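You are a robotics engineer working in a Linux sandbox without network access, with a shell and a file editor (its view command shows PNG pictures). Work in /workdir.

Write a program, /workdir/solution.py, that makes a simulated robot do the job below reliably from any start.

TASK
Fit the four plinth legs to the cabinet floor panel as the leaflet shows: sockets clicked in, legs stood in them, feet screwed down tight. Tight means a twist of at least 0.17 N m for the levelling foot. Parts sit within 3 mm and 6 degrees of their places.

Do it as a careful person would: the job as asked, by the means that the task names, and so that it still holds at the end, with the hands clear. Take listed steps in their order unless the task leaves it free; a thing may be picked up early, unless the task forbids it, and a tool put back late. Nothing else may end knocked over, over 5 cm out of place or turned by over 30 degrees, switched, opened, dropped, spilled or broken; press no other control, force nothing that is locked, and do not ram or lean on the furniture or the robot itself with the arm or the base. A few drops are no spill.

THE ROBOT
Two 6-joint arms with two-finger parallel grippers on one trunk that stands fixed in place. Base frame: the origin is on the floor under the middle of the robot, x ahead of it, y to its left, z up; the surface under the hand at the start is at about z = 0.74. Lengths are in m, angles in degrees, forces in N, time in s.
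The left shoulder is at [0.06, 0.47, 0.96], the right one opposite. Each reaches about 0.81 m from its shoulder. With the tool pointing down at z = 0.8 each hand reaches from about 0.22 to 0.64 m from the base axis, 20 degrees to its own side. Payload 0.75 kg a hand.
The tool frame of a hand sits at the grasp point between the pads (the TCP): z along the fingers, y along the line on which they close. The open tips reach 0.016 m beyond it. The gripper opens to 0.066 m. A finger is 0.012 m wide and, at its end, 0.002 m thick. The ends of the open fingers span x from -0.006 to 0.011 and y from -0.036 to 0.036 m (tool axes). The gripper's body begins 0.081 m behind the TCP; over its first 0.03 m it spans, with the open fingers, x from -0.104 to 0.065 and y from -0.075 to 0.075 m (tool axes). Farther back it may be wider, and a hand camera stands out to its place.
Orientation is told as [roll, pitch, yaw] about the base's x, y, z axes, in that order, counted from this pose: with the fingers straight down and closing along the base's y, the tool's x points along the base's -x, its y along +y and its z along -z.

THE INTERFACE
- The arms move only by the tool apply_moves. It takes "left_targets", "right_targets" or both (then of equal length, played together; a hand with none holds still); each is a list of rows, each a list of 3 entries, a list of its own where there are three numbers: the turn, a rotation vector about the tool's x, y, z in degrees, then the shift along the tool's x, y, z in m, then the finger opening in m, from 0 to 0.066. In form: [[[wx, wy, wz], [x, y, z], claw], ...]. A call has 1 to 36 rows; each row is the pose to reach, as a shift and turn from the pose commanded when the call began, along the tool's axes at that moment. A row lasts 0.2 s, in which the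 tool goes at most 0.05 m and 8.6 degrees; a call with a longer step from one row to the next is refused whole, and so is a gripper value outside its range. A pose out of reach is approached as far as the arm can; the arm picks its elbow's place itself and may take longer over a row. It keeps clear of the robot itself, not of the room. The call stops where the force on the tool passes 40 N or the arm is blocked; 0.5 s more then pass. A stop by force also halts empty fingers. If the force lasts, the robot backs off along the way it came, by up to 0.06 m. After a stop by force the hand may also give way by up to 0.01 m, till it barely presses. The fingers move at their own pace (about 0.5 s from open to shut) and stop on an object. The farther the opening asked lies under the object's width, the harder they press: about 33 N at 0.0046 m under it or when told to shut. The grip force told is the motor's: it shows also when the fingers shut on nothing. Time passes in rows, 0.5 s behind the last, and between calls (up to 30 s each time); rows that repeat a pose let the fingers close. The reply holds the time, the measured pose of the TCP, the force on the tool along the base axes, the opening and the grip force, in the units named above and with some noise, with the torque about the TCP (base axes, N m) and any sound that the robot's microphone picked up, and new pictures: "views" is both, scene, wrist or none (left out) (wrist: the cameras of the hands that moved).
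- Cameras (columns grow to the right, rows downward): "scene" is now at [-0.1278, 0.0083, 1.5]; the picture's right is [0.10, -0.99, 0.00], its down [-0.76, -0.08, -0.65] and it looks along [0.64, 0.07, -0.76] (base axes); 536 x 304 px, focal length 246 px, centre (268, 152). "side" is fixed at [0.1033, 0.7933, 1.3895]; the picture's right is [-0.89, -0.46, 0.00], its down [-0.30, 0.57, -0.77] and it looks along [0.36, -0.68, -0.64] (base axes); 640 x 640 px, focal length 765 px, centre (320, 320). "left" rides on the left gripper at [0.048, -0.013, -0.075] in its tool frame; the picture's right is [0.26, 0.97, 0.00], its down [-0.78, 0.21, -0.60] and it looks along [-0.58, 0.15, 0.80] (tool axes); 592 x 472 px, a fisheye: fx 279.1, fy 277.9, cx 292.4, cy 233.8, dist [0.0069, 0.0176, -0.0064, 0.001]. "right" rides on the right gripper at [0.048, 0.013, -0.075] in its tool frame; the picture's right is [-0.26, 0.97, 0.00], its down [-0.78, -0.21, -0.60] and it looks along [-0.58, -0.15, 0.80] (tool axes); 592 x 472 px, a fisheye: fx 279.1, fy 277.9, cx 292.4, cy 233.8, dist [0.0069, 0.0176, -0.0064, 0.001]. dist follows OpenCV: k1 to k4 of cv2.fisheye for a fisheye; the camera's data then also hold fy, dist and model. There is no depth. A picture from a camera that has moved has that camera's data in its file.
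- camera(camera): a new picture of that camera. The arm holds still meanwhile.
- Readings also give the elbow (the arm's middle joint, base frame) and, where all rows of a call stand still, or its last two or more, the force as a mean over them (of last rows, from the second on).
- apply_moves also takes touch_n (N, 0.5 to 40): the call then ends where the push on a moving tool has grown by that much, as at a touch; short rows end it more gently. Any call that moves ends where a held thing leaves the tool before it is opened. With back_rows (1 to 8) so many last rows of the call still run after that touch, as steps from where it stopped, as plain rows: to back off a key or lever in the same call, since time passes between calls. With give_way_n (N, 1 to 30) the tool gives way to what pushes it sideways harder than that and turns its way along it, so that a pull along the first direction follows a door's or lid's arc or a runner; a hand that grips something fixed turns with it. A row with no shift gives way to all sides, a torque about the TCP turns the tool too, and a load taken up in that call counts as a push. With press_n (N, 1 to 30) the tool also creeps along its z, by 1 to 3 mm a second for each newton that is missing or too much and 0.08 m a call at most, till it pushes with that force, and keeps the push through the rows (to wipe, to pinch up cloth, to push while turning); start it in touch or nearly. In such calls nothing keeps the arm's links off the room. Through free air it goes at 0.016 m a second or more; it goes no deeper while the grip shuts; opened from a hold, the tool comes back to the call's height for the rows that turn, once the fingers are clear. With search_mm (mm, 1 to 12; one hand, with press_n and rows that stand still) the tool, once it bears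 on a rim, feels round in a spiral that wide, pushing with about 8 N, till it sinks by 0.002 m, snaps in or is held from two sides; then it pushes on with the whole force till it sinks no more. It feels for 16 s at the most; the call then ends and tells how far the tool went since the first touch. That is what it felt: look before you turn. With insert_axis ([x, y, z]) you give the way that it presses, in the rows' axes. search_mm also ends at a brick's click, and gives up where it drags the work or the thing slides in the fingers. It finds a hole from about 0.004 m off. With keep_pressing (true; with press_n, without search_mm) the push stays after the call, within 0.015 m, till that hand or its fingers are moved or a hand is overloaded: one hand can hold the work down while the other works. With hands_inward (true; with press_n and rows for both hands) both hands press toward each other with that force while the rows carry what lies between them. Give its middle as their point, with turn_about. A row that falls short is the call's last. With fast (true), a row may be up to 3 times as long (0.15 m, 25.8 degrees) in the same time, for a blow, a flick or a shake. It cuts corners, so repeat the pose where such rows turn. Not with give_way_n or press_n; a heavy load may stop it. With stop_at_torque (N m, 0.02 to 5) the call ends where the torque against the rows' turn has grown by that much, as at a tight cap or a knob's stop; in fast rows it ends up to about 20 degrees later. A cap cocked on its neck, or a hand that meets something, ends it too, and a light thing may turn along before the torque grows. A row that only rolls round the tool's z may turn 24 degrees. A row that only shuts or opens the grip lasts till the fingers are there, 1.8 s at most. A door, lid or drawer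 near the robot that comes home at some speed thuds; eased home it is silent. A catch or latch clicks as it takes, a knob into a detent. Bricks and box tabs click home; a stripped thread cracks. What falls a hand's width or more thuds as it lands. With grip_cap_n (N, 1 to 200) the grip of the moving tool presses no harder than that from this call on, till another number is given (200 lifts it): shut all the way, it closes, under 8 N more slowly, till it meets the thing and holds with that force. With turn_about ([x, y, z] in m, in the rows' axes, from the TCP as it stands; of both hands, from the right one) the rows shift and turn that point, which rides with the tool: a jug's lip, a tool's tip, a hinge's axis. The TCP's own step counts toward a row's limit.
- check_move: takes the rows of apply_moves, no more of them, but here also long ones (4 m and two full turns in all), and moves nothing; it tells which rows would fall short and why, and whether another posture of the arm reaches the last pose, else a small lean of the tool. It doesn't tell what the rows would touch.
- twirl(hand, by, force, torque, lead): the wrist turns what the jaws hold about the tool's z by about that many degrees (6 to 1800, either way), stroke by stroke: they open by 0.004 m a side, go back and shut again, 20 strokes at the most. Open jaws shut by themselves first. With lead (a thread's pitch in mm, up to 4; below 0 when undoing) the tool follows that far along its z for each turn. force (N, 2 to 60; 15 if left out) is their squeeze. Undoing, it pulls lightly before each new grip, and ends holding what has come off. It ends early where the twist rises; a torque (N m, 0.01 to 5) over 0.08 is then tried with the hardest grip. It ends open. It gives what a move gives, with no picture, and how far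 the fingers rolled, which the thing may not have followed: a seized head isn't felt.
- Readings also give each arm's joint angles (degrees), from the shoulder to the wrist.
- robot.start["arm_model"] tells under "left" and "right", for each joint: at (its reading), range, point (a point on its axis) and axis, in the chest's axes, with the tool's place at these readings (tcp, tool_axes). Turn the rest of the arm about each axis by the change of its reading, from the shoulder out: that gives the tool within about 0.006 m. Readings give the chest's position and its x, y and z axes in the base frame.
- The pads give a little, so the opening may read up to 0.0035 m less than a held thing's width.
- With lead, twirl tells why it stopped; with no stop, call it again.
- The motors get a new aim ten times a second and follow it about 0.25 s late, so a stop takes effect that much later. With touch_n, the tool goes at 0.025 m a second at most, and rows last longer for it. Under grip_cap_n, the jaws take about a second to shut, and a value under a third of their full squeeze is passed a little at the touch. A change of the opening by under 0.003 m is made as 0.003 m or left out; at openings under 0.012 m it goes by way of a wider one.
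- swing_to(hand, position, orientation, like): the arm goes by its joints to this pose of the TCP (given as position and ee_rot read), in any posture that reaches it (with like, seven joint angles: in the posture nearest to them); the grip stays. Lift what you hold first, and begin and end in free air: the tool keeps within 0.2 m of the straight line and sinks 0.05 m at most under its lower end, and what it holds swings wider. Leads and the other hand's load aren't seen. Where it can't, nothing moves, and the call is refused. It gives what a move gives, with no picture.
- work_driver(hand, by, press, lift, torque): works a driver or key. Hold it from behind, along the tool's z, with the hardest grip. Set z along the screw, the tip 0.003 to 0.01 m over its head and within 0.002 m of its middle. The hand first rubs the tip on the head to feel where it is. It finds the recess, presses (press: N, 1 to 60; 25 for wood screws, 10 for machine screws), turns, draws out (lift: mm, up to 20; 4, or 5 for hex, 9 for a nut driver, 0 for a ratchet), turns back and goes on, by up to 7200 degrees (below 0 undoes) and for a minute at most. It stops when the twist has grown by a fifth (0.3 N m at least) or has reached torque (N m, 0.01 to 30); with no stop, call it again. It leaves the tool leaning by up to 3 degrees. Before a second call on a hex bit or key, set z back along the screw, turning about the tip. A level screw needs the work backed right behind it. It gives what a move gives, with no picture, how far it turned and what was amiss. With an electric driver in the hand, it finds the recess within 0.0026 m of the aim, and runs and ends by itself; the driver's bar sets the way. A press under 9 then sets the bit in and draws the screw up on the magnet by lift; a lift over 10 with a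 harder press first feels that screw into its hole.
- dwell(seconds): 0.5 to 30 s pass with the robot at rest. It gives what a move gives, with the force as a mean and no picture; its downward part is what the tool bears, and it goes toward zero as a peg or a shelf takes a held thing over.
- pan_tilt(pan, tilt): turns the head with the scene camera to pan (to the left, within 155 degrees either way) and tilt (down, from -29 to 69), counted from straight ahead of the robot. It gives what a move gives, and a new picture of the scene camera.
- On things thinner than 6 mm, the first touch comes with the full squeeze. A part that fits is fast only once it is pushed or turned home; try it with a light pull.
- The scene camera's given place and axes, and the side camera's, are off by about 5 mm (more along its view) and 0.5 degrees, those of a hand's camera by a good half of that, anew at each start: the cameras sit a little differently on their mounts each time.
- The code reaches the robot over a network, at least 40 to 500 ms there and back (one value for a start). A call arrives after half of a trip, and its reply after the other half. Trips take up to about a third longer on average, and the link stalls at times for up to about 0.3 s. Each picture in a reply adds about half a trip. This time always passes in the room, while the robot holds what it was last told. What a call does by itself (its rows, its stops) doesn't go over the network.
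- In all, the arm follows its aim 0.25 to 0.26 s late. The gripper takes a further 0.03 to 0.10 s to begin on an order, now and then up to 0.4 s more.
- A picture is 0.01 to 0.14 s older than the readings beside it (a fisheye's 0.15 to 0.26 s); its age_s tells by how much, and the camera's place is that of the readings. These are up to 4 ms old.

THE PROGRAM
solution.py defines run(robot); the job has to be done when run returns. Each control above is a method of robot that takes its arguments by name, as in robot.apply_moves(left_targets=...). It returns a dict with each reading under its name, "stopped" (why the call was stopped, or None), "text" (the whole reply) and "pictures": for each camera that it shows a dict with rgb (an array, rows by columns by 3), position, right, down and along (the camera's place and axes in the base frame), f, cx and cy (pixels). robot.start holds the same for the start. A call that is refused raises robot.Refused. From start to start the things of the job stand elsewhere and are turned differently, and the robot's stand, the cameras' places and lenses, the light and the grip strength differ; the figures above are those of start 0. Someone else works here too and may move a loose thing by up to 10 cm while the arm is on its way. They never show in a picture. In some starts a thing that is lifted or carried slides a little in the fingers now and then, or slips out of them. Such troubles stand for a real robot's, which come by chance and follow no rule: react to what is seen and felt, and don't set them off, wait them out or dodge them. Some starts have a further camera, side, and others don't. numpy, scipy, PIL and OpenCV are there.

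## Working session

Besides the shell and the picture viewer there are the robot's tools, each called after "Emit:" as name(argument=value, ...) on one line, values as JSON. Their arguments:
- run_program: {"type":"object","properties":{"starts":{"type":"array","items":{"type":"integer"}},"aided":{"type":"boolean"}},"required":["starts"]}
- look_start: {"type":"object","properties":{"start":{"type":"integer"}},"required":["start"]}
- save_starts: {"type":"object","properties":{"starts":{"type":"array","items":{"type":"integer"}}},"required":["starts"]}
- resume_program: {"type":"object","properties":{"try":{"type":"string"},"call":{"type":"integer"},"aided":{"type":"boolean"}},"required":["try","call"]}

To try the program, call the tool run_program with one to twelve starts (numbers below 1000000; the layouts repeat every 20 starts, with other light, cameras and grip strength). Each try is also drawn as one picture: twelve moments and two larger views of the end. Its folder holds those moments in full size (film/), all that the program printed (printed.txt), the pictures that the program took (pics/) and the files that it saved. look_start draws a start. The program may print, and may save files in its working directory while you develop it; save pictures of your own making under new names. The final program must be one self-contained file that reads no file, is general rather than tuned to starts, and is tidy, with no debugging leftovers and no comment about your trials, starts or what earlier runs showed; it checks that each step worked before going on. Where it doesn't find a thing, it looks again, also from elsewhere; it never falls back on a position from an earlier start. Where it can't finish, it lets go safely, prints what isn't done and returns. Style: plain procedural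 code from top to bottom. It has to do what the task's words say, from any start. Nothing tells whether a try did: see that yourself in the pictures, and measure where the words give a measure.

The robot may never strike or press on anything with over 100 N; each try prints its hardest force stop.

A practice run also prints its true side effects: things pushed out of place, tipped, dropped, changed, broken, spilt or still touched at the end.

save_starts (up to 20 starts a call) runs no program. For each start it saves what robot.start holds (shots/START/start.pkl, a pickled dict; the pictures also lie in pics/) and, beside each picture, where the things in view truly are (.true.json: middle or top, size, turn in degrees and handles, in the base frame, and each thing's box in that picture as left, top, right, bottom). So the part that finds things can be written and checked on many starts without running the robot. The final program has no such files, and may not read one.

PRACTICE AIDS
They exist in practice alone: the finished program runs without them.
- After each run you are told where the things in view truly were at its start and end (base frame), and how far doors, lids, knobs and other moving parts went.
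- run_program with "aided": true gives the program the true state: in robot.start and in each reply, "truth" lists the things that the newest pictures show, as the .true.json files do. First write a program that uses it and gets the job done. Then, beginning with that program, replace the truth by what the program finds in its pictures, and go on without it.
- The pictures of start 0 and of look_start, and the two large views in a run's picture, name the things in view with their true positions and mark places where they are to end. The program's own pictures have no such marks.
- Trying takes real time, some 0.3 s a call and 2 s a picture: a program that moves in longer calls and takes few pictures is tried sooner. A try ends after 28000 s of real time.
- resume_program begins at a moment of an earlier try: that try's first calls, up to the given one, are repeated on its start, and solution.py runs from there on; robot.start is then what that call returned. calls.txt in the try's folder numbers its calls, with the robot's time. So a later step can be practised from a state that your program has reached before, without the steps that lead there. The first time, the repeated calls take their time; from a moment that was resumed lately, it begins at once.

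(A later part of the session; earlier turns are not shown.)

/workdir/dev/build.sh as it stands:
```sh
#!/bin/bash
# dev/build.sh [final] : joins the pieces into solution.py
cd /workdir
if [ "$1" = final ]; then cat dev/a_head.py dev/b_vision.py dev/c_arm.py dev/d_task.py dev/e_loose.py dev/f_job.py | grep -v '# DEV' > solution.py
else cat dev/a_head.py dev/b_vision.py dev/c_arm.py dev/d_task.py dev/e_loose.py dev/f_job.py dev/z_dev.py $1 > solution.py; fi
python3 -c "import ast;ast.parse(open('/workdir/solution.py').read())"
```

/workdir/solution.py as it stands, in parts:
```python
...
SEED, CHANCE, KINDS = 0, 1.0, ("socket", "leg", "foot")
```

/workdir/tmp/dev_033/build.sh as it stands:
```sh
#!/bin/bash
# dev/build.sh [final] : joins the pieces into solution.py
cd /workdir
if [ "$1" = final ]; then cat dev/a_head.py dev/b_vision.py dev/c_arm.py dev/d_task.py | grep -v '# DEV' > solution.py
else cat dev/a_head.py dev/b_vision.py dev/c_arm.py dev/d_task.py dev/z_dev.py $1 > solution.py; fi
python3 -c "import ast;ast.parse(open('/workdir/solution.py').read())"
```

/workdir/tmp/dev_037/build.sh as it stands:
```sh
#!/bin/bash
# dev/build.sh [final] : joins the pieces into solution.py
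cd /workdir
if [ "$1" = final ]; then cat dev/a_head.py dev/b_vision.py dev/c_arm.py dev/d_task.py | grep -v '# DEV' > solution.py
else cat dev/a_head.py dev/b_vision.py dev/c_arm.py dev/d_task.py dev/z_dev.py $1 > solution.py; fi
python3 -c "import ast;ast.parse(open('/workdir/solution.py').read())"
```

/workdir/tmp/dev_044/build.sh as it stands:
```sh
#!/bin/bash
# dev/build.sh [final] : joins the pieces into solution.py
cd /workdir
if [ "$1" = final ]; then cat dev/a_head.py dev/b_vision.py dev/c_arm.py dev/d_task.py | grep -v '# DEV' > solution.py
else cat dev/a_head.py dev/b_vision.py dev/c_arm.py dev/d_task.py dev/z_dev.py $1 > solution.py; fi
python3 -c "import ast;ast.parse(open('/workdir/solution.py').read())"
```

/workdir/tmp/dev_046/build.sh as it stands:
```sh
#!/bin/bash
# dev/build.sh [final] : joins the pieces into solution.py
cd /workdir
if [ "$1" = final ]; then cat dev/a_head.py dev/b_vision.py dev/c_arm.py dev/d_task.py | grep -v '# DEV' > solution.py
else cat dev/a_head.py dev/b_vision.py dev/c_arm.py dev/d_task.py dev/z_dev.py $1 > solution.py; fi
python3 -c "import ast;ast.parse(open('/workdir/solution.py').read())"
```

```bash
cd /workdir && cat dev/c_arm.py dev/d_task.py
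```

```text
# ---------------------------------------------------------------- moving an arm

class Stuck(Exception):
    """The job cannot go on."""


class Dropped(Stuck):
    """The held part has left the fingers."""


def make_arm(robot, hand):
    """What is known of an arm. Offsets, trim and mount correct its readings and are found from pictures."""
    start, model = robot.start, robot.start["arm_model"][hand]
    chest, mount = pose(start["chest position"]), inv(read_pose(start, hand)) @ stated_pose(start["pictures"][hand])
    return {"robot": robot, "hand": hand, "model": model, "chest": chest, "shoulder": carry(chest, model["point"][1]),
            "reading": start, "opening": OPEN, "held": None, "sounds": "", "offsets": np.zeros(7), "trim": np.zeros(3),
            "stated mount": mount, "mount": mount}


def read_pose(reading, hand):
    result = pose(reading[hand + "_position"])
    result[:3, :3] = Rotation.from_euler("xyz", reading[hand + "_ee_rot"], degrees=True).as_matrix() @ DOWN[:3, :3]
    return result


def offset_pose(arm, reading, offsets):
    """Where the tool is at a reading if each joint stands off by its offset."""
    model, hand = arm["model"], arm["hand"]
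    true_chain = read_chain = arm["chest"]
    for point, axis, at, angle, offset in zip(model["point"], np.array(model["axis"]), model["at"],
                                              reading[hand + "_joint angles"], offsets):
        read_chain = read_chain @ turn_about(point, axis * (angle - at))
        true_chain = true_chain @ turn_about(point, axis * (angle - at + offset))
    return true_chain @ inv(read_chain) @ read_pose(reading, hand)


def trimmed(tool, trim):
    """A tool pose, leaned at the wrist about x and y and raised."""
    return pose((0, 0, trim[2])) @ turn_about(carry(tool, WRIST), (trim[0], trim[1], 0)) @ tool


def tool_pose(arm):
    return trimmed(offset_pose(arm, arm["reading"], arm["offsets"]), arm["trim"])


def grip_width(arm):
    return arm["reading"][arm["hand"] + "_grip_width"]


def stretch(arm, tool):
    return norm(carry(tool, WRIST) - arm["shoulder"])


def raised(frame, height):
    return pose((0, 0, height)) @ frame


def within_reach(arm, tool):
    """The pose, drawn toward the shoulder at the same height as far as that is needed."""
    inward = (arm["shoulder"] - carry(tool, WRIST)) * (1, 1, 0)
    while stretch(arm, tool) > LONGEST_REACH:
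        tool = pose(0.003 * inward / norm(inward)) @ tool
    return tool


def rows_to(arm, target, pace=0.035, count=1):
    tool = tool_pose(arm)
    turn = turn_of(inv(tool) @ target)
    shift = read_pose(arm["reading"], arm["hand"])[:3, :3].T @ (target[:3, 3] - tool[:3, 3])
    count = min(32, max(count, math.ceil(norm(shift) / pace), math.ceil(norm(turn) / 7.5)))
    return [[(turn * k / count).tolist(), (shift * k / count).tolist(), arm["opening"]] for k in range(1, count + 1)]


def still_rows(arm, count):
    return [[[0, 0, 0], [0, 0, 0], arm["opening"]]] * count


def play(arm, rows, views="none", **options):
    arm["reading"] = arm["robot"].apply_moves(**{arm["hand"] + "_targets": rows}, views=views, **options)
    arm["sounds"] += arm["reading"].get("heard") or ""
    trace_move(arm, rows, options)  # DEV
    if arm["held"] and grip_width(arm) < GRIP_WIDTH[arm["held"][0]] - 0.012:
        arm["held"] = None
        raise Dropped("a part slipped out of the fingers")
    return arm["reading"]


def move(arm, target, pace=0.035, **options):
    rows = rows_to(arm, target, pace)
    return play(arm, rows + rows[-1:], **options)


def settle(arm, target, slack=0.002, tries=5):
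    """Move, and make up for what the soft joints fall short, until the tool is within the slack."""
    for _ in range(tries):
        miss = inv(tool_pose(arm)) @ target
        if norm(miss[:3, 3]) < slack and norm(turn_of(miss)) < 500 * slack:
            return
        move(arm, target)


def set_opening(arm, opening):
    arm["opening"] = opening
    for _ in range(3):
        if not play(arm, still_rows(arm, 4))["stopped"]:
            return


def travel(arm, target, height):
    """Go to a pose by way of a height of the TCP that clears everything."""
    tool = tool_pose(arm)
    if tool[2, 3] < height - 0.01:
        settle(arm, within_reach(arm, raised(tool, height + 0.005 - tool[2, 3])), 0.015, 2)
    move(arm, within_reach(arm, raised(target, max(0.0, height - target[2, 3]))))
    settle(arm, target, 0.005, 3)


def tool_at(place, height, yaw=0.0, tilt=0.0):
    """The tool over a place, its fingers leaning away from the robot by the tilt."""
    return place @ flat(0, 0, height, yaw) @ pose(turn=(0, 180 - tilt, 0))


def park(arm):
    travel(arm, tool_at(flat(0.27, SIDE[arm["hand"]] * 0.5, 0), 1.02), 1.0)


# ---------------------------------------------------------------- seeing with a hand's camera

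def sight(arm):
    """A picture from the hand at rest, in which the fingers count as blocking the sight."""
    picture = play(arm, still_rows(arm, 2), views="wrist")["pictures"][arm["hand"]]
    return make_view(picture, placed(finger_hulls(grip_width(arm)), inv(arm["mount"])))


def camera_pose(arm):
    return tool_pose(arm) @ arm["mount"]


def fit_free(view, group, guess, spread, reaches):
    """The pose of a group in the camera's frame, with all six freedoms, and how well it fits."""
    x, count, share = fit_edges(view, lambda eye: group_edges(group, eye), lambda x: guess @ pose(x[:3], x[3:]),
                                spread, reaches)
    return guess @ pose(x[:3], x[3:]), count, share


def fit_standing(arm, view, group, guess, reaches, turn=2):
    """The place of a group that stands level, the arm's trim that goes with it, and how well they fit."""
    tool, lean = offset_pose(arm, arm["reading"], arm["offsets"]), 0.3 if arm["held"] else 0.6

    def place(x):
        return inv(trimmed(tool, arm["trim"] + x[3:]) @ arm["mount"]) @ guess @ flat(x[0], x[1], 0, x[2])

    x, count, share = fit_edges(view, lambda eye: group_edges(group, eye), place, (0.008, 0.008, turn, lean, lean, 0.002), reaches)
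    return guess @ flat(x[0], x[1], 0, x[2]), arm["trim"] + x[3:], count, share


def fit_mount(arm, view):
    """How the camera sits on the hand, going by the outline of the open fingers, after how well that fits."""
    edges, fits = finger_edges(grip_width(arm)), []
    for shift in itertools.product((0, -0.004, 0.004), repeat=3):
        def mount(x):
            return pose(shift + x[:3]) @ arm["stated mount"] @ pose(turn=x[3:])

        x, _, share = fit_edges(view, lambda eye: edges, lambda x: inv(mount(x)), [0.003] * 3 + [0.3] * 3, FINE, [])
        fits.append((share - 10 * norm(x[:3]), mount(x)))
    best = max(fits, key=lambda fit: fit[0])  # DEV
    say(arm, "mount", (best[1] - arm["stated mount"])[:3, 3] * 1e3, turn_of(inv(arm["stated mount"]) @ best[1]), best[0])  # DEV
    return max(fits, key=lambda fit: fit[0])


def solve_offsets(arm, looks, panel):
    """The joint offsets and the panel's place that explain the looks, each a reading and the panel as seen."""
    def misfit(x):
        place = panel @ flat(x[7] / 100, x[8] / 100, 0, x[9])
        errors = [x / (*OFFSET_SPREAD, 10, 10, 20)]
        for reading, seen in looks:
            error = inv(offset_pose(arm, reading, x[:7])) @ place @ inv(seen) @ inv(arm["mount"])
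            errors += [error[:3, 3] / 0.0015, turn_of(error) / 0.4]
        return np.concatenate(errors)

    solved = least_squares(misfit, np.zeros(10))
    x = solved.x
    return x[:7], panel @ flat(x[7] / 100, x[8] / 100, 0, x[9]), float(np.abs(solved.fun[10:]).max())


# ---------------------------------------------------------------- finding the panel and the racks

def corner_place(corner, kind):
    return flat(corner[0] * CORNER[0], corner[1] * CORNER[1], SEAT_Z[kind])


def rack_place(kind, column):
    return flat(RACK_ROWS[kind][0], column * RACK_COLUMN, RACK_ROWS[kind][1])


def group_of(arm, name):
    """What shows of the panel or of the arm's rack, as a list of (kind, pose)."""
    if name == "panel":
        return [("panel", np.eye(4))] + [(kind, corner_place(corner, kind)) for kind, corner in arm["fitted"]]
    return [("rack", np.eye(4))] + [(kind, rack_place(kind, column)) for kind, column in arm["stock"]]


def survey(arm, name):
    """Find the panel or the arm's rack roughly with the head camera, turning the head if need be."""
    side = SIDE[arm["hand"]] * (name == "rack")
    guess = flat(0.5, side * 0.38, PANEL_Z if name == "panel" else RACK_Z)
    for pan, tilt in ((0, 50), (25 * (side or 1), 45), (-15 * (side or 1), 55)):
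        picture = arm["robot"].pan_tilt(pan=pan, tilt=tilt)["pictures"]["scene"]
        place, score = search(make_view(picture), stated_pose(picture), group_of(arm, name), guess, (0.25, 0.3), 45, 0.004)
        say(arm, "survey", name, place, score)  # DEV
        if score > 0.3:
            arm[name] = place
            return
    raise Stuck(f"the {name} is not to be seen")


def calibrate(arm):
    """Find the arm's joint offsets and its camera's mount by looking at the panel from several poses."""
    side, group, merit = SIDE[arm["hand"]], group_of(arm, "panel"), -1.0
    poses = ((-0.09, 0.13, 0.19, 0, 0), (-0.08, 0.15, 0.14, -40, 0), (-0.06, 0.13, 0.13, -10, 20),
             (-0.08, 0.13, 0.09, 0, 0), (-0.09, 0.13, 0.13, 30, 0))
    for attempt in range(4):
        survey(arm, "panel")
        looks = []
        for x, y, height, yaw, tilt in poses:
            target = tool_at(arm["panel"] @ flat(x - 0.015 * attempt, side * y, 0), height, side * yaw, tilt)
            travel(arm, within_reach(arm, target), 0.0 if looks else CLEAR_Z)
            view = sight(arm)
            if merit < 0.9:
                merit, arm["mount"] = max((merit, arm["mount"]), fit_mount(arm, view), key=lambda fit: fit[0])
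            camera, guess = camera_pose(arm), arm["panel"]
            if not looks:
                guess = search(view, camera, group, guess, (0.13, 0.13), 15, 0.004)[0]
            seen, _, share = fit_free(view, group, inv(camera) @ guess, [0.015] * 3 + [4] * 3, WIDE)
            say(arm, "cal", share)  # DEV
            if share < 0.85:
                break
            offsets, panel, worst = solve_offsets(arm, looks + [(arm["reading"], seen)], arm["panel"])
            say(arm, "cal", offsets, panel, worst)  # DEV
            if worst > 2.5:
                break
            looks.append((arm["reading"], seen))
            arm["offsets"], arm["panel"] = offsets, panel
        if len(looks) == len(poses) and merit > 0.75:
            return
        park(arm)
    raise Stuck("the hand's camera does not make out the panel")


def find(arm, name, view, wide=False):
    """Update the place of the panel or of the rack from a view; tells whether it was found."""
    group, guess = group_of(arm, name), arm[name]
    if wide:
        guess = search(view, camera_pose(arm), group, guess, (0.13, 0.13), 25)[0]
        say(arm, " search", name, guess)  # DEV
    fits = []
    for reaches in (FINE, WIDE):
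        fits.append(fit_standing(arm, view, group, guess, reaches))
        if fits[-1][3] > 0.9:
            break
    place, trim, count, share = max(fits, key=lambda fit: fit[3])
    found = share > (0.65 if len(group) > 5 else 0.75)
    say(arm, " find", name, place, count, share, len(fits), "trim", trim * (1, 1, 1e3), "" if found else "FAILED")  # DEV
    if found:
        arm[name], arm["trim"] = place, trim
    return found


def overlook(arm, name, spot):
    """Find the panel or the rack from above a spot on it; failing that, from other poses and with the head camera."""
    side = SIDE[arm["hand"]]
    for attempt, (x, y, yaw) in enumerate(((0, 0, 0), (-0.06, 0.06, -15), (-0.03, -0.05, 10), (0, 0, 0), (-0.06, 0.04, 0))):
        if attempt == 3:
            park(arm)
            survey(arm, name)
        above = flat(*carry(arm[name], spot)[:2] + (x, side * y), 0)
        travel(arm, within_reach(arm, tool_at(above, 0.99, side * yaw, 15 * bool(arm["held"]))), CLEAR_Z)
        view = look(arm)
        if name == "panel" and find(arm, name, view) or find(arm, name, view, wide=True):
            return
    raise Stuck(f"the {name} is not to be found")


def fit_part(view, kind, guess, spread, spins=(0,), shape=None):
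    """The pose of one part in the camera's frame, free to shift and to turn about the place of the grip."""
    middle = pose((0, 0, GRIP_Z[kind]))
    fits = [fit_free(view, [(shape or kind, inv(middle))], guess @ flat(0, 0, 0, spin) @ middle, spread, FINE)
            for spin in spins]
    seen, count, share = max(fits, key=lambda fit: fit[2])
    return seen @ inv(middle), count, share


def look(arm):
    """A view from the hand. It also shows how a held part sits in the fingers, which then blocks the sight too."""
    view = sight(arm)
    if not arm["held"]:
        return view
    kind, grip = arm["held"]
    shape, spins = ("whole leg", (0, -20, 20)) if kind == "leg" else (kind, (0,))
    spread = (0.002, 0.002, 0.002, 1.5, 1.5, {"socket": 1.0, "leg": 6.0, "foot": 4.0}[kind])
    fits = []
    for slide in SLIDES:
        fits.append(fit_part(view, kind, inv(arm["mount"]) @ slide @ grip, spread, spins, shape))
        if fits[-1][2] > 0.8:
            break
    seen, count, share = max(fits, key=lambda fit: fit[2])
    change = arm["mount"] @ seen @ inv(grip)  # DEV
    say(arm, " held", kind, change[:3, 3] * 1e3, turn_of(change), count, share, len(fits), round(grip_width(arm) * 1e3, 1), "" if share > 0.6 else "FAILED")  # DEV
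    if share < 0.6:
        raise Stuck(f"the {kind} does not sit right in the fingers")
    arm["held"] = kind, arm["mount"] @ seen
    return dict(view, blockers=view["blockers"] + placed(OUTER_HULLS[shape], seen))


# ---------------------------------------------------------------- taking a part

def overreach(arm, tool):
    return max(0.0, stretch(arm, tool) - LONGEST_REACH)


def best_spin(arm, kind, seat, grip):
    """Of the turns of a part that fit its seat alike, the handiest one, after its cost."""
    options = []
    for spin in range(-180, 180, SYMMETRY[kind]):
        tool = raised(seat, ENTRY_Z[kind] - SEAT_Z[kind] + 0.02) @ flat(0, 0, 0, spin) @ grip
        if abs(yaw_of(tool)) <= 90:
            options.append((abs(yaw_of(tool)) / 5 + 1e4 * overreach(arm, tool), spin))
    return min(options)


def plan_grip(arm, kind, part, seat):
    """The most upright grip that reaches both places, as the tool's pose in the part's frame."""
    options = []
    for tilt in range(LEAST_TILT[kind], 55, 5):
        for yaw in GRIP_YAWS[kind]:
            grip = tool_at(np.eye(4), GRIP_Z[kind], yaw, tilt)
            cost = tilt + abs(yaw_of(part @ grip)) / 10 + 1e4 * overreach(arm, raised(part, 0.05) @ grip)
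            options.append((cost + best_spin(arm, kind, seat, grip)[0], grip))
    return min(options, key=lambda option: option[0])[1]


def find_in_rack(arm, view, kind, guess):
    """The place of one part, which sits loosely in the rack; None if it does not show there."""
    spins = {"socket": (0, -20, 20), "leg": (0,), "foot": (0, -10, 10)}[kind]
    fits = [fit_standing(arm, view, [(kind, np.eye(4))], guess @ flat(0, 0, 0, spin), FINE, 6) for spin in spins]
    place, trim, count, share = max(fits, key=lambda fit: fit[3])
    say(arm, " part", kind, inv(guess) @ place, count, share, "" if share > 0.7 else "FAILED")  # DEV
    if share < 0.7:
        return None
    arm["trim"] = trim
    return flat(*place[:3, 3], yaw_of(guess) + wrap(yaw_of(place) - yaw_of(guess), min(60, SYMMETRY[kind])))


def lift(arm, heights):
    """Raise the tool in steps, each of which makes up for the sideways drift of the last."""
    start = tool_pose(arm)
    for height in heights:
        move(arm, within_reach(arm, raised(start, height)))


def grasp(arm, kind, part, grip, width):
    """Close on a part from just above it and lift it; tells whether the fingers hold it."""
    settle(arm, part @ grip @ pose((0, 0, -0.012)), 0.003, 3)
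    settle(arm, part @ grip, 0.0015, 4)
    set_opening(arm, 0.0)
    held = inv(tool_pose(arm)) @ part
    say(arm, " grasped", (grip @ held)[:3, 3] * 1e3, turn_of(held @ grip), grip_width(arm) * 1e3)  # DEV
    if abs(grip_width(arm) - width) > 0.003:
        let_go(arm)
        return False
    held[1, 3] -= carry(held, grip[:3, 3])[1]
    arm["held"], arm["taken at"] = (kind, held), tool_pose(arm)
    lift(arm, (0.012, 0.026, 0.05))
    return True


def let_go(arm):
    arm["held"] = None
    tool = tool_pose(arm)
    set_opening(arm, OPEN)
    for back in (0.012, 0.03, 0.06):
        move(arm, within_reach(arm, tool @ pose((0, 0, -back))))


def take(arm, kind, column, seat):
    """Take a part from the rack, gripped so that it can be fitted in the seat."""
    slot = rack_place(kind, column)
    for _ in range(4):
        overlook(arm, "rack", (slot[0, 3] / 2 - 0.03, 0, 0))
        part = arm["rack"] @ slot
        for back in (0.07, 0.04):
            grip = plan_grip(arm, kind, part, seat)
            settle(arm, within_reach(arm, part @ grip @ pose((0, 0, -back))), 0.004, 3)
            view = sight(arm)
            if back > 0.05 and find(arm, "rack", view):
                part = arm["rack"] @ slot
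            part = find_in_rack(arm, view, kind, part)
            if part is None:
                break
        say(arm, "take", kind, column, turn_of(grip @ DOWN))  # DEV
        if part is not None:
            arm["stock"].remove((kind, column))
            if grasp(arm, kind, part, grip, GRIP_WIDTH[kind]):
                return
            arm["stock"].append((kind, column))
    raise Stuck(f"no {kind} could be taken from the rack")


# ---------------------------------------------------------------- fitting a part

def part_pose(arm):
    return tool_pose(arm) @ arm["held"][1]


def seat_pose(arm, corner):
    kind, grip = arm["held"]
    seat = arm["panel"] @ corner_place(corner, kind)
    return seat @ flat(0, 0, 0, best_spin(arm, kind, seat, inv(grip))[1])


def over_seat(arm, seat, gap):
    """The tool's pose with the held part upright over its seat, a gap short of entering."""
    kind, grip = arm["held"]
    return raised(seat, ENTRY_Z[kind] - SEAT_Z[kind] + gap) @ inv(grip)


def gap_left(arm, seat):
    """How far the held part still is from entering its seat; below zero once it is in."""
    kind = arm["held"][0]
    return part_pose(arm)[2, 3] - seat[2, 3] + SEAT_Z[kind] - ENTRY_Z[kind]


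def push(arm, force, rows, **options):
    """Push the held part along its own axis."""
    axis = -arm["held"][1][:3, 2]
    return play(arm, still_rows(arm, rows), press_n=force, insert_axis=axis.round(3).tolist(), **options)


def line_up(arm, corner):
    """Bring the held part just over its seat, which is returned; None if the panel is not where it was."""
    kind = arm["held"][0]
    ahead = pose((0.0 if kind == "leg" else -0.04, 0, 0))
    travel(arm, within_reach(arm, over_seat(arm, seat_pose(arm, corner), 0.035) @ ahead), CARRY_Z[kind])
    if not find(arm, "panel", look(arm)):
        return None
    settle(arm, over_seat(arm, seat_pose(arm, corner), 0.014), 0.002, 4)
    if not find(arm, "panel", look(arm)):
        return None
    return seat_pose(arm, corner)


def enter(arm, seat):
    """Lower the held part into its seat, feeling for it if need be; tells whether it went in."""
    for gap in (0.014, 0.01, 0.007, 0.005, 0.003, 0.001, -0.001):
        if gap_left(arm, seat) > gap - 0.001:
            move(arm, over_seat(arm, seat, gap))
    say(arm, "  at", inv(seat) @ part_pose(arm))  # DEV
    push(arm, 7, 8)
    say(arm, "  gap", gap_left(arm, seat) * 1e3, inv(seat) @ part_pose(arm))  # DEV
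    if gap_left(arm, seat) > -0.007:
        push(arm, 10, 10, search_mm=4)
        say(arm, "  gap", gap_left(arm, seat) * 1e3, inv(seat) @ part_pose(arm))  # DEV
    return gap_left(arm, seat) < -0.007


def click_in(arm):
    """Press a socket till it clicks and ease off again; tells whether it did."""
    for force in (20, 26, 30, 34):
        if "snap" not in arm["sounds"]:
            push(arm, force, 10)
    push(arm, 5, 10)
    return "snap" in arm["sounds"]


def insert(arm, corner, fallen):
    """Put the held part in its seat. The pegs of a fallen socket may lie along any pair of its six sides."""
    kind, arm["sounds"] = arm["held"][0], ""
    spins = (60, 60, 60) if fallen and kind == "socket" else (0,)
    for nudge, spin in itertools.product(NUDGES, spins):
        seat = line_up(arm, corner)
        if seat is None:
            overlook(arm, "panel", (-0.08, corner[1] * 0.12, 0))
        elif enter(arm, pose(nudge) @ seat) and (kind != "socket" or click_in(arm)):
            return
        else:
            lift(arm, (0.01, 0.02, 0.035))
            arm["held"] = kind, arm["held"][1] @ flat(0, 0, 0, spin)
    raise Stuck(f"the {kind} does not go in")


def screw_down(arm, foot):
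    """Turn a foot down stroke by stroke, with the open hand centred on it anew each time; tells whether it is tight."""
    tight = 0
    for _ in range(24):
        settle(arm, tool_at(flat(*foot[:3, 3]), 0.034, 45 + wrap(yaw_of(foot), 30)), 0.003, 3)
        view, camera = sight(arm), camera_pose(arm)
        seen, _, share = fit_part(view, "foot", inv(camera) @ flat(*foot[:3, 3], yaw_of(foot)),
                                  (0.003, 0.003, 0.003, 0.5, 0.5, 6), (0, 10, 20))
        if share < 0.6:
            return False
        foot = camera @ seen
        settle(arm, tool_at(flat(*foot[:3, 3]), 0.034, 45 + wrap(yaw_of(foot), 30)), 0.001, 3)
        reply = arm["reading"] = arm["robot"].twirl(hand=arm["hand"], by=140, lead=3, torque=FOOT_TORQUE)
        say(arm, "  twirl", foot, share, (inv(flat(*foot[:3, 3])) @ tool_pose(arm))[:3, 3] * 1e3, extra_text(reply))  # DEV
        tight = tight + 1 if "torque asked" in reply["text"] else 0
        if tight == 2:
            return True
    return False


def seated(arm, kind, corner):
    """Look whether a part stands upright at its place on the panel; from two poses before saying no."""
    for attempt in range(2):
        if attempt:
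            overlook(arm, "panel", corner_place(corner, kind)[:3, 3] - (0.04, 0, 0))
        view = sight(arm)
        if not find(arm, "panel", view):
            continue
        base = inv(camera_pose(arm)) @ arm["panel"] @ corner_place(corner, "socket")
        fits = [fit_free(view, [(kind, flat(0, 0, SEAT_Z[kind], spin))], base, (0.0007, 0.0007, 0.003, 1, 1, 5), FINE)
                for spin in ((0, 10, 20) if kind == "foot" else (0,))]
        seen, count, share = max(fits, key=lambda fit: fit[2])
        error = inv(base) @ seen
        good = share > (0.45 if kind == "leg" else 0.6) and -0.005 < error[2, 3] < 0.003 and lean_of(error) < 4
        say(arm, " seated", kind, error, count, share, "" if good else "FAILED")  # DEV
        say_truth(kind if kind != "leg" else "plinth", arm["panel"] @ corner_place(corner, kind))  # DEV
        if good:
            return True
    return False
```

```bash
cd /workdir && cat dev/e_loose.py dev/f_job.py
```

```text
# ---------------------------------------------------------------- finding a fallen part

def known_things(arm):
    return [(kind, arm[name] @ frame) for name in BOARDS for kind, frame in group_of(arm, name)]


def ground(things, points):
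    """How high the table and these things stand under each point."""
    heights = np.full(len(points), TABLE_Z)
    for kind, frame in things:
        across = np.abs(carry(inv(frame), points)[:, :2])
        for outline, _, top in PRISMS[kind]:
            half = outline.max(0) + 0.002
            within = (across < half).all(1) if kind in BOARDS else norm(across, axis=1) < half[0]
            heights[within] = np.maximum(heights[within], frame[2, 3] + top)
    return heights


def middle_of(kind, part):
    prisms = PRISMS["whole " + kind]
    return carry(part, (0, 0, (prisms[0][1] + prisms[-1][2]) / 2))


def at_rest(arm, kind, spot, heading, lean, spin):
    """A part that lies on the table or on a board, with its middle over the spot."""
    turned = flat(0, 0, 0, heading) @ pose(turn=(0, lean, 0)) @ flat(0, 0, 0, spin)
    corners = [(x, y, z) for outline, *ends in PRISMS["whole " + kind] for x, y in outline for z in ends]
    floor = ground([(name, arm[name]) for name in BOARDS], [spot])[0]
    return pose((*(spot - middle_of(kind, turned))[:2], floor - carry(turned, corners)[:, 2].min())) @ turned


def new_spots(before, after):
    """Where something dark or grey has come to lie between two pictures of the head camera, the largest first."""
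    cell = 0.003
    grid = np.moveaxis(np.mgrid[0.2:0.8:cell, -0.7:0.7:cell, 0:1], 0, -1)[:, :, 0] + (0, 0, RACK_Z)
    first, second = (sample(make_view(picture)["image"][..., AGAINST_GROUND].copy(),
                            pixels(picture, carry(inv(stated_pose(picture)), grid))) for picture in (before, after))
    darker = cv2.blur(first - second, (3, 3)) > 0.14 * first + 0.05
    count, labels = cv2.connectedComponents(cv2.morphologyEx(darker.astype(np.uint8), cv2.MORPH_OPEN, np.ones((4, 4))))
    patches = sorted((grid[labels == label] for label in range(1, count)), key=len, reverse=True)
    return [patch.mean(0) for patch in patches if len(patch) * cell ** 2 > 0.0004]


def sight_among(arm):
    """The camera's pose and its view, in which the known things count as blocking the sight."""
    view, camera = sight(arm), camera_pose(arm)
    things = [(kind, inv(camera) @ frame) for kind, frame in known_things(arm)]
    parts = [planes for kind, frame in things if kind not in BOARDS for planes in placed(OUTER_HULLS[kind], frame)]
    boards = [planes for kind, frame in things if kind in BOARDS for planes in placed(INNER_HULLS[kind], frame)]
    return camera, dict(view, blockers=view["blockers"] + parts + boards, parts=parts)


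def fit_loose(kind, guess, sights, reaches):
    """Fit a part to one sight after another. Returns how well it fits them and its pose."""
    merit = matched = shown = 0
    for camera, view in sights:
        def moved(x):
            return pose(x[:3]) @ turn_about(middle_of(kind, guess), x[3:]) @ guess

        x, count, share = fit_edges(view, lambda eye: group_edges([("whole " + kind, np.eye(4))], eye),
                                    lambda x: inv(camera) @ moved(x), (0.008, 0.008, 0.003, 2.5, 2.5, 12), reaches)
        matched, shown = matched + count, shown + (count / share if share else 16)
        guess = moved(x) if share > 0.5 else guess
    return 2 * matched - shown, matched / shown, guess


def centred(spot, camera, view):
    """The spot, drawn to the middle of the dark or grey patch near it that no known thing explains."""
    for radius in (0.07, 0.06, 0.05, 0.05):
        points = spot + [(x, y, 0) for ring in np.sqrt(np.linspace(0.01, 1, 30)) for x, y in polygon(48, ring * radius)]
        seen = carry(inv(camera), points)
        patch = (sample(view["colours"]["plastic"], pixels(view, seen)) > 0.3) & ~hidden(2 * seen, view["parts"])
        spot = points[patch].mean(0) if patch.any() else spot
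    return spot


def pose_of_loose(arm, kind, spot, sights, homes=()):
    """How a part lies that shows near the spot, or at one of its homes; None if none does."""
    spot, eye = centred(spot, *sights[0]), sights[0][0][:3, 3]
    for used in (sights[:1], sights):
        guesses = [home @ flat(0, 0, 0, spin) for home in homes for spin in (0, -20, 20)]
        for lean, spin in RESTS[kind]:
            height = middle_of(kind, at_rest(arm, kind, spot, 0, lean, spin))[2]
            in_line = eye + (spot - eye) * (height - eye[2]) / (spot[2] - eye[2])
            guesses += [at_rest(arm, kind, in_line, heading, lean, spin) for heading in range(0, 360, 30 if lean % 180 else 100)]
        fits = [fit_loose(kind, guess, used, WIDE[1:]) for guess in guesses]
        _, share, part = max(fits, key=lambda fit: fit[0])
        spot = middle_of(kind, part)
    say(arm, " loose", kind, part, share, [(round(f[0]), round(lean_of(f[2]))) for f in sorted(fits, key=lambda f: -f[0])[:6]])  # DEV
    say_truth(kind if kind != "leg" else "plinth", pose(spot))  # DEV
    return part if share > 0.6 else None


def head_picture(arm):
    return arm["robot"].pan_tilt(pan=0, tilt=50)["pictures"]["scene"]


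def facing(arm, spot):
    """A level frame at the spot, its x pointing away from the shoulder."""
    x, y, _ = spot - arm["shoulder"]
    return flat(*spot, math.degrees(math.atan2(y, x)))


def find_loose(arm, kind, homes, before):
    """Look for a fallen part from three sides: where the head camera shows something new, then in its slot."""
    park(arm)
    for spot in new_spots(before, head_picture(arm))[:3] + [np.array((*homes[0][:2, 3], RACK_Z))]:
        say(arm, "spot", spot * 1e3)  # DEV
        sights = []
        for yaw, tilt in ((50, 35), (-50, 35), (0, 0)):
            travel(arm, within_reach(arm, tool_at(facing(arm, spot), 0, yaw, tilt) @ pose((0, 0, -0.2))), CLEAR_Z)
            sights.insert(0, sight_among(arm))
        part = pose_of_loose(arm, kind, spot, sights, homes)
        if part is not None:
            return part
    raise Stuck(f"a fallen {kind} is not to be found")


# ---------------------------------------------------------------- taking up a fallen part

def hand_points(width):
    """Points on the hand, in tool axes, with the fingers both open round a thing of this width and shut on it."""
    fingers = [(x, side * (gap / 2 + y), 0.016 - 0.081 * back) for back in np.linspace(0, 1, 12) for side in (-1, 1)
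               for gap in (width, room_for(width)) for y in (0, 0.003 + 0.034 * back)
               for x in np.linspace(-0.002 - 0.028 * back, 0.01 + 0.025 * back, 3)]
    body = itertools.product(np.linspace(-0.104, 0.065, 9), np.linspace(-0.075, 0.075, 8), np.linspace(-0.081, -0.24, 7))
    return np.array([*fingers, *body])


def room_for(width):
    return min(OPEN, width + 0.014)


def can_reach(arm, tool, points):
    """Whether the hand can go to a pose, clear of the known things and of the leaflet behind the panel."""
    if tool[2, 2] > 0.05 or max(stretch(arm, raised(tool, height)) for height in (0, 0.05)) > LONGEST_REACH:
        return False
    points = carry(tool, points)
    behind, aside, _ = carry(inv(arm["home"]), points).T
    if (points[:, 2] < ground(known_things(arm), points) + 0.001).any() or ((behind > 0.19) & (np.abs(aside) < 0.25)).any():
        return False
    hover = within_reach(arm, tool @ pose((0, 0, -0.08)))
    rows = [rows_to(arm, target)[-1] for target in (within_reach(arm, raised(hover, 1.0 - hover[2, 3])), hover, tool)]
    return "fall short" not in arm["robot"].check_move(**{arm["hand"] + "_targets": rows})["text"]


def plan_regrip(arm, kind, part, seat):
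    """The best grip to be had on a loose part, the width that it holds and whether the part can be fitted so."""
    options = []
    for yaw, tilt in itertools.product(range(GRIP_YAWS[kind][0], 345, 30), range(0, 181, 10)):
        if LEAST_TILT[kind] <= tilt <= 50 and (kind != "socket" or yaw % 60 == 0):
            grip = tool_at(np.eye(4), GRIP_Z[kind], yaw, tilt)
            options.append((2 * tilt + best_spin(arm, kind, seat, grip)[0], grip, GRIP_WIDTH[kind], True))
        for (rank, height), depth in itertools.product(enumerate(HANDLE_Z[kind]), (0.004, 0.008, 0.012)):
            grip = tool_at(np.eye(4), height, yaw, tilt) @ pose((-0.004, 0, -depth))
            cost = 300 + 3 * max(tilt, 90 * (kind == "leg")) + 100 * rank + 4000 * depth
            options.append((cost, grip, HANDLE_WIDTH[kind], False))
    options.sort(key=lambda option: option[0] + lean_of(part @ option[1] @ DOWN) + abs(yaw_of(part @ option[1])) / 10)
    hands = {width: hand_points(width) for width in (GRIP_WIDTH[kind], HANDLE_WIDTH[kind])}
    for _, grip, width, final in options:
        if can_reach(arm, part @ grip, hands[width]):
            return grip, width, final
    raise Stuck(f"a fallen {kind} lies where the hand cannot take it")


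def lay_down(arm):
    """Lay the held part on a free spot of the panel, as upright as the hand can, for a new grip from its other side."""
    kind, grip = arm["held"]
    spots = [carry(arm["panel"], (x, SIDE[arm["hand"]] * y, 0)) for x in (-0.07, -0.02, 0.03) for y in (0, 0.05, 0.1, 0.14)]
    points = hand_points(OPEN)
    for lean in LAY_LEANS[kind]:
        tools = [at_rest(arm, kind, spot, heading, lean, -yaw_of(inv(grip))) @ inv(grip)
                 for spot in spots for heading in range(-90, 91, 15)]
        tools.sort(key=lambda tool: stretch(arm, tool_at(flat(*tool[:3, 3], yaw_of(tool)), 0, 0, -40)))
        for tool in tools:
            corners = middle_of(kind, tool @ grip) + np.c_[polygon(12, 0.05), np.zeros(12)]
            if (ground(known_things(arm), corners) == PANEL_Z).all() and can_reach(arm, raised(tool, 0.002), points):
                say(arm, " lay", lean, tool, turn_of(tool @ DOWN))  # DEV
                travel(arm, within_reach(arm, raised(tool, 0.04)), 1.0)
                settle(arm, raised(tool, 0.012), 0.003, 3)
                settle(arm, raised(tool, 0.001), 0.002, 3)
                let_go(arm)
                return
    raise Stuck(f"a fallen {kind} cannot be turned upright")


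def pick_up(arm, kind, column, seat, before):
    """Take up a fallen part, laying it down and gripping it anew till the grip is fit for the seat."""
    for _ in range(8):
        part = find_loose(arm, kind, (arm["rack"] @ rack_place(kind, column), seat), before)
        above = tool_pose(arm)
        grip, width, final = plan_regrip(arm, kind, part, seat)
        say(arm, " regrip", final, "in part", grip, "tool", part @ grip, turn_of(part @ grip @ DOWN))  # DEV
        travel(arm, within_reach(arm, part @ grip @ pose((0, 0, -0.08))), 1.0)
        for back in (0.08, 0.045):
            settle(arm, within_reach(arm, part @ grip @ pose((0, 0, -back))), 0.004, 3)
            _, share, part = fit_loose(kind, part, [sight_among(arm)], FINE)
            say(arm, "  refit", part, share)  # DEV
        if share < 0.5:
            continue
        set_opening(arm, room_for(width))
        if grasp(arm, kind, part, grip, width):
            travel(arm, within_reach(arm, raised(above, 1.0 - above[2, 3])), 1.0)
            if final:
                return
            lay_down(arm)
    raise Stuck(f"a fallen {kind} could not be taken up")


# ---------------------------------------------------------------- one part from rack to seat

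def fit(arm, kind, corner):
    column = min((column for other, column in arm["stock"] if other == kind), key=lambda c: c * SIDE[arm["hand"]])
    seat, before = arm["panel"] @ corner_place(corner, kind), head_picture(arm)
    for falls in range(6):
        try:
            if falls:
                pick_up(arm, kind, column, seat, before)
            else:
                take(arm, kind, column, seat)
            insert(arm, corner, falls > 0)
            break
        except Dropped:
            say(arm, "DROPPED", kind, tool_pose(arm))  # DEV
            let_go(arm)
    else:
        raise Stuck(f"the {kind} keeps slipping out of the fingers")
    done = True
    if kind == "foot":
        foot, arm["held"] = part_pose(arm), None
        set_opening(arm, OPEN)
        done = screw_down(arm, foot)
    elif kind == "leg":
        push(arm, 10, 10)
        push(arm, 6, 5)
    let_go(arm)
    arm["fitted"].append((kind, corner))
    if not (seated(arm, kind, corner) and done):
        arm["fitted"].pop()
        raise Stuck(f"the {kind} is not home")


# ---------------------------------------------------------------- moving the panel

def outline_of(frame, half):
    return carry(frame, np.c_[rectangle(*half), np.zeros(4)])[:, :2]


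def rack_gap(arm, panel):
    """How far the panel keeps from the arm's rack."""
    gaps = []
    for first, first_half, second, second_half in ((panel, PANEL_HALF, arm["rack"], RACK_HALF),
                                                   (arm["rack"], RACK_HALF, panel, PANEL_HALF)):
        corners = outline_of(inv(first) @ second, second_half)
        gaps += [*corners.min(0) - first_half, *-corners.max(0) - first_half]
    return max(gaps)


def screwing_pose(arm, panel):
    return tool_at(panel @ corner_place((FAR, SIDE[arm["hand"]]), "foot"), GRIP_Z["foot"] + 0.045)


def short_of_askew(panel):
    return max(0.0, min(yaw_of(panel) - ASKEW[0], ASKEW[1] - yaw_of(panel)))


def partway(shift, part):
    return pose(part * shift[:3, 3], part * turn_of(shift))


def plan_pull(arms):
    """The least shift of the panel, in its own frame, that sets it askew with its far corners within easy reach
    and that a straight push can undo."""
    def cost(shift):
        end, (back, aside) = arms[0]["panel"] @ shift, inv(shift)[:2, 3]
        total = norm(shift[:2, 3]) + abs(yaw_of(shift)) * 0.003 + 2 * max(0.0, abs(aside) - 0.015)
        total += 0.04 * short_of_askew(end)
        total += 5 * max(0.0, NEAREST_X - outline_of(end, PANEL_HALF)[:, 0].min())
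        for arm in arms:
            gap = min(rack_gap(arm, arm["panel"] @ partway(shift, part)) for part in (0.5, 1))
            total += 20 * max(0.0, stretch(arm, screwing_pose(arm, arm["panel"] @ shift)) + 0.012 - LONGEST_REACH)
            total += 20 * max(0.0, 0.015 - gap) + 5 * max(0.0, 0.012 - rack_gap(arm, end @ flat(back, 0, 0)))
        return total

    return min((flat(x, y, 0, yaw) for x in np.arange(0, -0.22, -0.01) for y in np.arange(-0.07, 0.071, 0.01)
                for yaw in range(-24, 13, 2)), key=cost)


def move_both(arms, targets, pace):
    count = max(len(rows_to(arm, target, pace)) for arm, target in zip(arms, targets))
    rows = {arm["hand"] + "_targets": rows_to(arm, target, pace, count) for arm, target in zip(arms, targets)}
    reading = arms[0]["robot"].apply_moves(views="none", **rows)
    for arm in arms:
        arm["reading"] = reading
        trace_move(arm, rows[arm["hand"] + "_targets"], {})  # DEV


def hover_hook(arm, hook):
    """Bring the shut fingers just over a near socket."""
    for _ in range(3):
        overlook(arm, "panel", hook[:3, 3])
        settle(arm, within_reach(arm, raised(arm["panel"] @ hook, 0.05)), 0.005)
        if find(arm, "panel", sight(arm)):
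            set_opening(arm, 0.0)
            settle(arm, raised(arm["panel"] @ hook, 0.02), 0.002)
            return
    raise Stuck("the panel is not to be found")


def pull_panel(arms):
    """Draw the panel nearer, with the shut fingers of each hand in a near socket."""
    hooks = [tool_at(corner_place((NEAR, SIDE[arm["hand"]]), "socket"), 0.034) @ pose((-0.003, 0, 0)) for arm in arms]
    for arm, hook in zip(arms, hooks):
        hover_hook(arm, hook)
        settle(arm, arm["panel"] @ hook, 0.003, 3)
    shift = plan_pull(arms)
    say(None, "pull", shift)  # DEV
    steps = 3 + int((norm(shift[:3, 3]) + abs(yaw_of(shift)) * 0.003) / 0.015)
    for part in (*np.linspace(0, 1, steps)[1:], 1.0):
        move_both(arms, [arm["panel"] @ partway(shift, part) @ hook for arm, hook in zip(arms, hooks)], 0.006)
    ends = [pose((0.004, 0, 0)) @ tool_pose(arm) for arm in arms]
    for height in (0.004, 0.01, 0.02, 0.07):
        move_both(arms, [raised(end, height) for end in ends], 0.02)
    for arm in arms:
        arm["panel"] = arm["panel"] @ shift
        set_opening(arm, OPEN)
        if not seated(arm, "socket", (NEAR, SIDE[arm["hand"]])):
            raise Stuck("a socket came loose")
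        say(arm, " stretch", stretch(arm, screwing_pose(arm, arm["panel"])) * 1e3, "gap", rack_gap(arm, arm["panel"]) * 1e3)  # DEV
        park(arm)


def on_arc(distance, bend):
    """The shift after a push along an arc that bends by so many degrees a metre."""
    return flat(distance, distance * math.radians(bend * distance) / 2, 0, bend * distance)


def plan_push(arms):
    """The push, as distance and bend, that brings the panel nearest to where it was at first and leaves it askew."""
    def cost(option):
        distance, bend = option
        end = arms[0]["panel"] @ on_arc(distance, bend)
        gap = min(rack_gap(arm, arm["panel"] @ on_arc(distance * part, bend)) for arm in arms for part in (0.5, 1))
        miss = norm((end - arms[0]["home"])[:2, 3])
        return miss + 2 * max(0.0, 0.008 - gap) + 0.005 * short_of_askew(end) + 0.0002 * abs(bend)

    return min(((distance, bend) for distance in np.arange(0, 0.22, 0.005) for bend in (0, -20, 20, -40, 40)), key=cost)


def push_panel_back(arms):
    """Undo the pull, with the open fingers of the first hand against the panel's near edge."""
    arm, other = arms
    pusher = tool_at(flat(-PANEL_HALF[0] - 0.006, 0, 0), 0.004)
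    overlook(arm, "panel", (-0.1, 0.05, 0))
    for _ in range(3):
        (distance, bend), before = plan_push(arms), arm["panel"]
        say(arm, "push back", distance * 1e3, bend, inv(arm["home"]) @ before)  # DEV
        if distance < 0.02:
            return
        start = before @ flat(-0.014, 0, 0) @ pusher
        travel(arm, raised(start, 0.04), CLEAR_Z)
        settle(arm, start, 0.002)
        if tool_pose(arm)[2, 3] < start[2, 3] + 0.005:
            for ahead in (*np.arange(0.015, distance, 0.015), distance, distance):
                arm["panel"] = before @ on_arc(ahead, bend)
                if move(arm, arm["panel"] @ pusher, 0.006)["stopped"]:
                    break
        move(arm, pose((-0.02, 0, 0.01)) @ tool_pose(arm))
        overlook(arm, "panel", (-0.1, 0.05, 0))
        other["panel"] = other["panel"] @ inv(before) @ arm["panel"]


# ---------------------------------------------------------------- the job

def withdraw(arm):
    """Put back what the hand still holds and take the hand away."""
    try:
        if arm["held"]:
            travel(arm, raised(arm["taken at"], 0.05), CARRY_Z[arm["held"][0]])
            move(arm, arm["taken at"], touch_n=15)
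    except Dropped as trouble:
        print("While putting a part back,", trouble)
    if arm["opening"] < OPEN:
        let_go(arm)
    park(arm)


def run(robot):
    robot = Recorder(robot)  # DEV
    fitted = []
    arms = [dict(make_arm(robot, hand), fitted=fitted, stock=[(kind, column) for kind in RACK_ROWS for column in (-1, 1)])
            for hand in HANDS]
    try:
        for arm in arms:
            park(arm)
        for arm in arms:
            survey(arm, "rack")
            calibrate(arm)
            arm["home"] = arm["panel"]
            park(arm)
        for kind, row in STEPS:
            if (kind, row) == ("socket", FAR):
                pull_panel(arms)
            for arm in arms:
                fit(arm, kind, (row, SIDE[arm["hand"]]))
                park(arm)
        push_panel_back(arms)
        park(arms[0])
        print("Done: four sockets are clicked in, four legs stand in them and four feet are tight.")
    except (Stuck, robot.Refused) as trouble:
        left = [f"{'far' if row == FAR else 'near'} {hand} {kind}" for kind, row in STEPS for hand in HANDS
                if (kind, (row, SIDE[hand])) not in fitted]
        print(f"Stopped: {trouble}. Not done: {', '.join(left) or 'pushing the panel back'}.")
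        say(None, "STOPPED")  # DEV
        for arm in arms:
            withdraw(arm)
```

```bash
cd /workdir && cat dev/z_dev.py dev/x_rec.py dev/ev.py dev/rec.sh dev/pics.py; ls; ls tries 2>/dev/null | tail -5
```

```text
# DEV-only helpers
import pickle as _pickle
np.set_printoptions(precision=2, suppress=True, linewidth=200)
LOG, FITS, MARK = [], [], {"calls": 0}
VERBOSE = True


class Recorder:
    def __init__(self, robot):
        self._robot, self.start, self.Refused = robot, robot.start, robot.Refused
        LOG.append(("start", {}, self._strip(robot.start)))

    def _strip(self, r):
        r = dict(r)
        if r.get("pictures"):
            r["pictures"] = {c: {k: v for k, v in p.items() if k != "rgb"} for c, p in r["pictures"].items()}
        return r

    def __getattr__(self, name):
        def call(**kw):
            r = getattr(self._robot, name)(**kw)
            MARK["calls"] += 1
            MARK["last"] = r
            if r.get("truth"):
                MARK["truth"] = r["truth"]
            LOG.append((name, kw, self._strip(r)))
            return r
        return call


def dump_log():
    if not MARK.get("replay"):
        _pickle.dump(LOG, open("log.pkl", "wb"))


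def trace_fit(view, rows, targets, weight, err, frame):
    if MARK["calls"] in MARK.get("keep", ()):
        FITS.append((MARK["calls"], view, rows, targets, weight, err, frame))


def _fmt(v):
    if isinstance(v, (float, np.floating)):
        return f"{v:.2f}"
    if isinstance(v, np.ndarray):
        if v.shape == (4, 4):
            return f"<{v[0,3]*1e3:.1f} {v[1,3]*1e3:.1f} {v[2,3]*1e3:.1f} yaw {yaw_of(v):.1f} lean {lean_of(v):.1f}>"
        return "[" + " ".join(f"{x:.1f}" for x in v) + "]"
    return str(v)


def say(arm, *what):
    print(f"{MARK['calls']:4d} {arm['hand'][0].upper() if arm else '-'}", *[_fmt(w) for w in what])


def trace_move(arm, rows, options):
    r, h = arm["reading"], arm["hand"]
    if r["stopped"] or options or MARK.get("moves"):
        t = tool_pose(arm)
        say(arm, "   move", len(rows), np.array(rows[-1][1]) * 1e3, list(options.values()) or "", "->", t[:3, 3] * 1e3, turn_of(t @ DOWN), "F", np.array(r[h + "_force"]), "g", round(grip_width(arm) * 1e3, 1), extra_text(r))


def extra_text(r):
    return " | ".join(l.split("; the commanded")[0] for l in r["text"].split("\n") if l and not l.startswith(("left", "right", "chest", "head", "time", "stops so far")))[:260]


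def say_truth(name, near):
    for t in MARK.get("truth", []):
        if name in t["name"] and norm(np.array(t["centre"][:2]) - near[:2, 3]) < 0.06:
            say(None, "   truth", t["name"], t["centre"], t["yaw"], t["tilt"], t["foot_top_z"])


_lines = []
_print = print


def print(*a):
    _lines.append(" ".join(str(x) for x in a).replace(" lean 0.0>", ">").replace(" 758.0", "").replace(" 768.0", ""))
    if MARK.get("replay"):
        _print(_lines[-1])
    else:
        open("trace.txt", "a").write(_lines[-1] + "\n")
        if not _lines[-1][:4].strip().isdigit():
            _print(_lines[-1])


def say_parts(kind):
    for t in MARK.get("truth", []):
        if kind in t["name"].replace("leg socket", "socket"):
            say(None, "   truth", t["name"], t["centre"], t["yaw"], t["tilt"])


_run = run


def run(robot):
    try:
        _run(robot)
    finally:
        dump_log()


_insert, _fit, _dropped = insert, fit, set()


def insert(arm, corner, fallen):
    import random
    kind = arm["held"][0]
    rnd = random.Random(int(arm["robot"].start["left_position"][0] * 1e4) * 100 + len(arm["fitted"]) + SEED)
    if (kind, corner) not in _dropped and kind in KINDS and rnd.random() < CHANCE:
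        _dropped.add((kind, corner))
        tool, u = tool_pose(arm), rnd.uniform(0.45, 1.1)
        top = raised(tool, CARRY_Z[kind] - tool[2, 3])
        move(arm, within_reach(arm, raised(tool, (CARRY_Z[kind] - tool[2, 3]) * min(1, u / 0.6))))
        if u > 0.6:
            goal = over_seat(arm, seat_pose(arm, corner), 0.035)
            move(arm, within_reach(arm, pose(np.r_[(goal - top)[:2, 3] * min(1, (u - 0.6) / 0.4), 0]) @ top))
        arm["held"] = None
        set_opening(arm, OPEN)
        raise Dropped("practice")
    _insert(arm, corner, fallen)


SEED, CHANCE, KINDS = 0, 1.0, ("socket", "leg", "foot")
"""python3 dev/ev.py RUNPREFIX : events per run"""
import sys, glob, pickle, re, numpy as np
for d in sorted(glob.glob(f'/workdir/runs/{sys.argv[1]}_start*'), key=lambda s: int(s.split('start')[1])):
    T = open(d + '/trace.txt').read().split('\n')
    print('==', d.split('/')[-1], [l for l in T if l and not l[:4].strip().isdigit()])
    L = pickle.load(open(d + '/log.pkl', 'rb')); last = {}
    for i, (n, k, r) in enumerate(L):
        for x in r.get('truth') or []:
            if 'rack' in x['name'] or 'panel' in x['name']:
                key = x['name'][-5:] + ('' if 'panel' in x['name'] else 'L' if x['centre'][1] > 0 else 'R')
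                if key in last:
                    dd = (np.array(x['centre'][:2]) - last[key][1]['centre'][:2]) * 1e3
                    if np.hypot(*dd) > 7: print(f'     moved {key} {last[key][0]}-{i} t={r.get("time")} {dd.round()} {x["yaw"] - last[key][1]["yaw"]}')
                last[key] = (i, x)
        if r.get('heard') and r['heard'] != 'snap': print('     heard', i, r['heard'])
    for l in T:
        m = re.search(r'held \w+ \[(.*?)\] \[(.*?)\]', l)
        big = m and (max(abs(float(v)) for v in m[1].split()) > 2.5 or max(abs(float(v)) for v in m[2].split()[:2]) > 2.5)
        if 'FAILED' in l or big or ('stopped in' in l and 'it sank' not in l) or ('went since' in l and 'it sank' not in l): print(l[:220])
#!/bin/bash
# dev/rec.sh RUN : the recovery lines of each trace
for d in /workdir/runs/$1_start${2:-*}; do echo "== $(basename $d)"; grep -h "DROPPED\|spot\|loose\|truth\|regrip\|refit\|grasped\| lay \|Stopped\|Done\|stopped in\|FAILED\| take \|Error" $d/trace.txt | grep -v "it sank\|take \|truth.*0.767\\|grasped.* 3[56].[0-9]0$\\|spot\\|refit.* 0.[89]\|refit.* 1.0" | sed "s/Not done.*//" | cut -c1-${3:-170}; done
"""python3 dev/pics.py RUN SCALE CALL... : montage of the pictures at (or just before) these calls"""
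import sys,cv2,os,pickle
sys.path.insert(0,'/workdir/dev')
from mont import mont
run=sys.argv[1]
L=pickle.load(open(f'/workdir/runs/{run}/log.pkl','rb'))
numbers = sorted({int(f.split('_')[0]) for f in os.listdir(f'/workdir/runs/{run}/pics') if f.endswith('.png')})
index = dict(zip([i for i, l in enumerate(L) if l[2].get('pictures')], numbers))
calls=[max(i for i in index if i<=int(c)) for c in sys.argv[3:]]
ims=[cv2.imread(f'/workdir/runs/{run}/pics/{index[i]:03d}_{list(L[i][2]["pictures"])[0]}.png') for i in calls]
mont(ims,1 if len(ims)==1 else 2 if len(ims)<=4 else 3,'/workdir/tmp/m.png',float(sys.argv[2]),calls)
dev
pics
runs
shots
solution.py
start0
tmp
```

```bash
cd /workdir && cp -r dev tmp/dev_050 && dev/build.sh && grep -c "SEED" solution.py; ls runs | tail -5; df -h /workdir | tail -1
```

```text
0
048_start3
048_start9
049_start0
049_start3
049_start9
/dev/vda        252G  7.2G   74G   9% /
```

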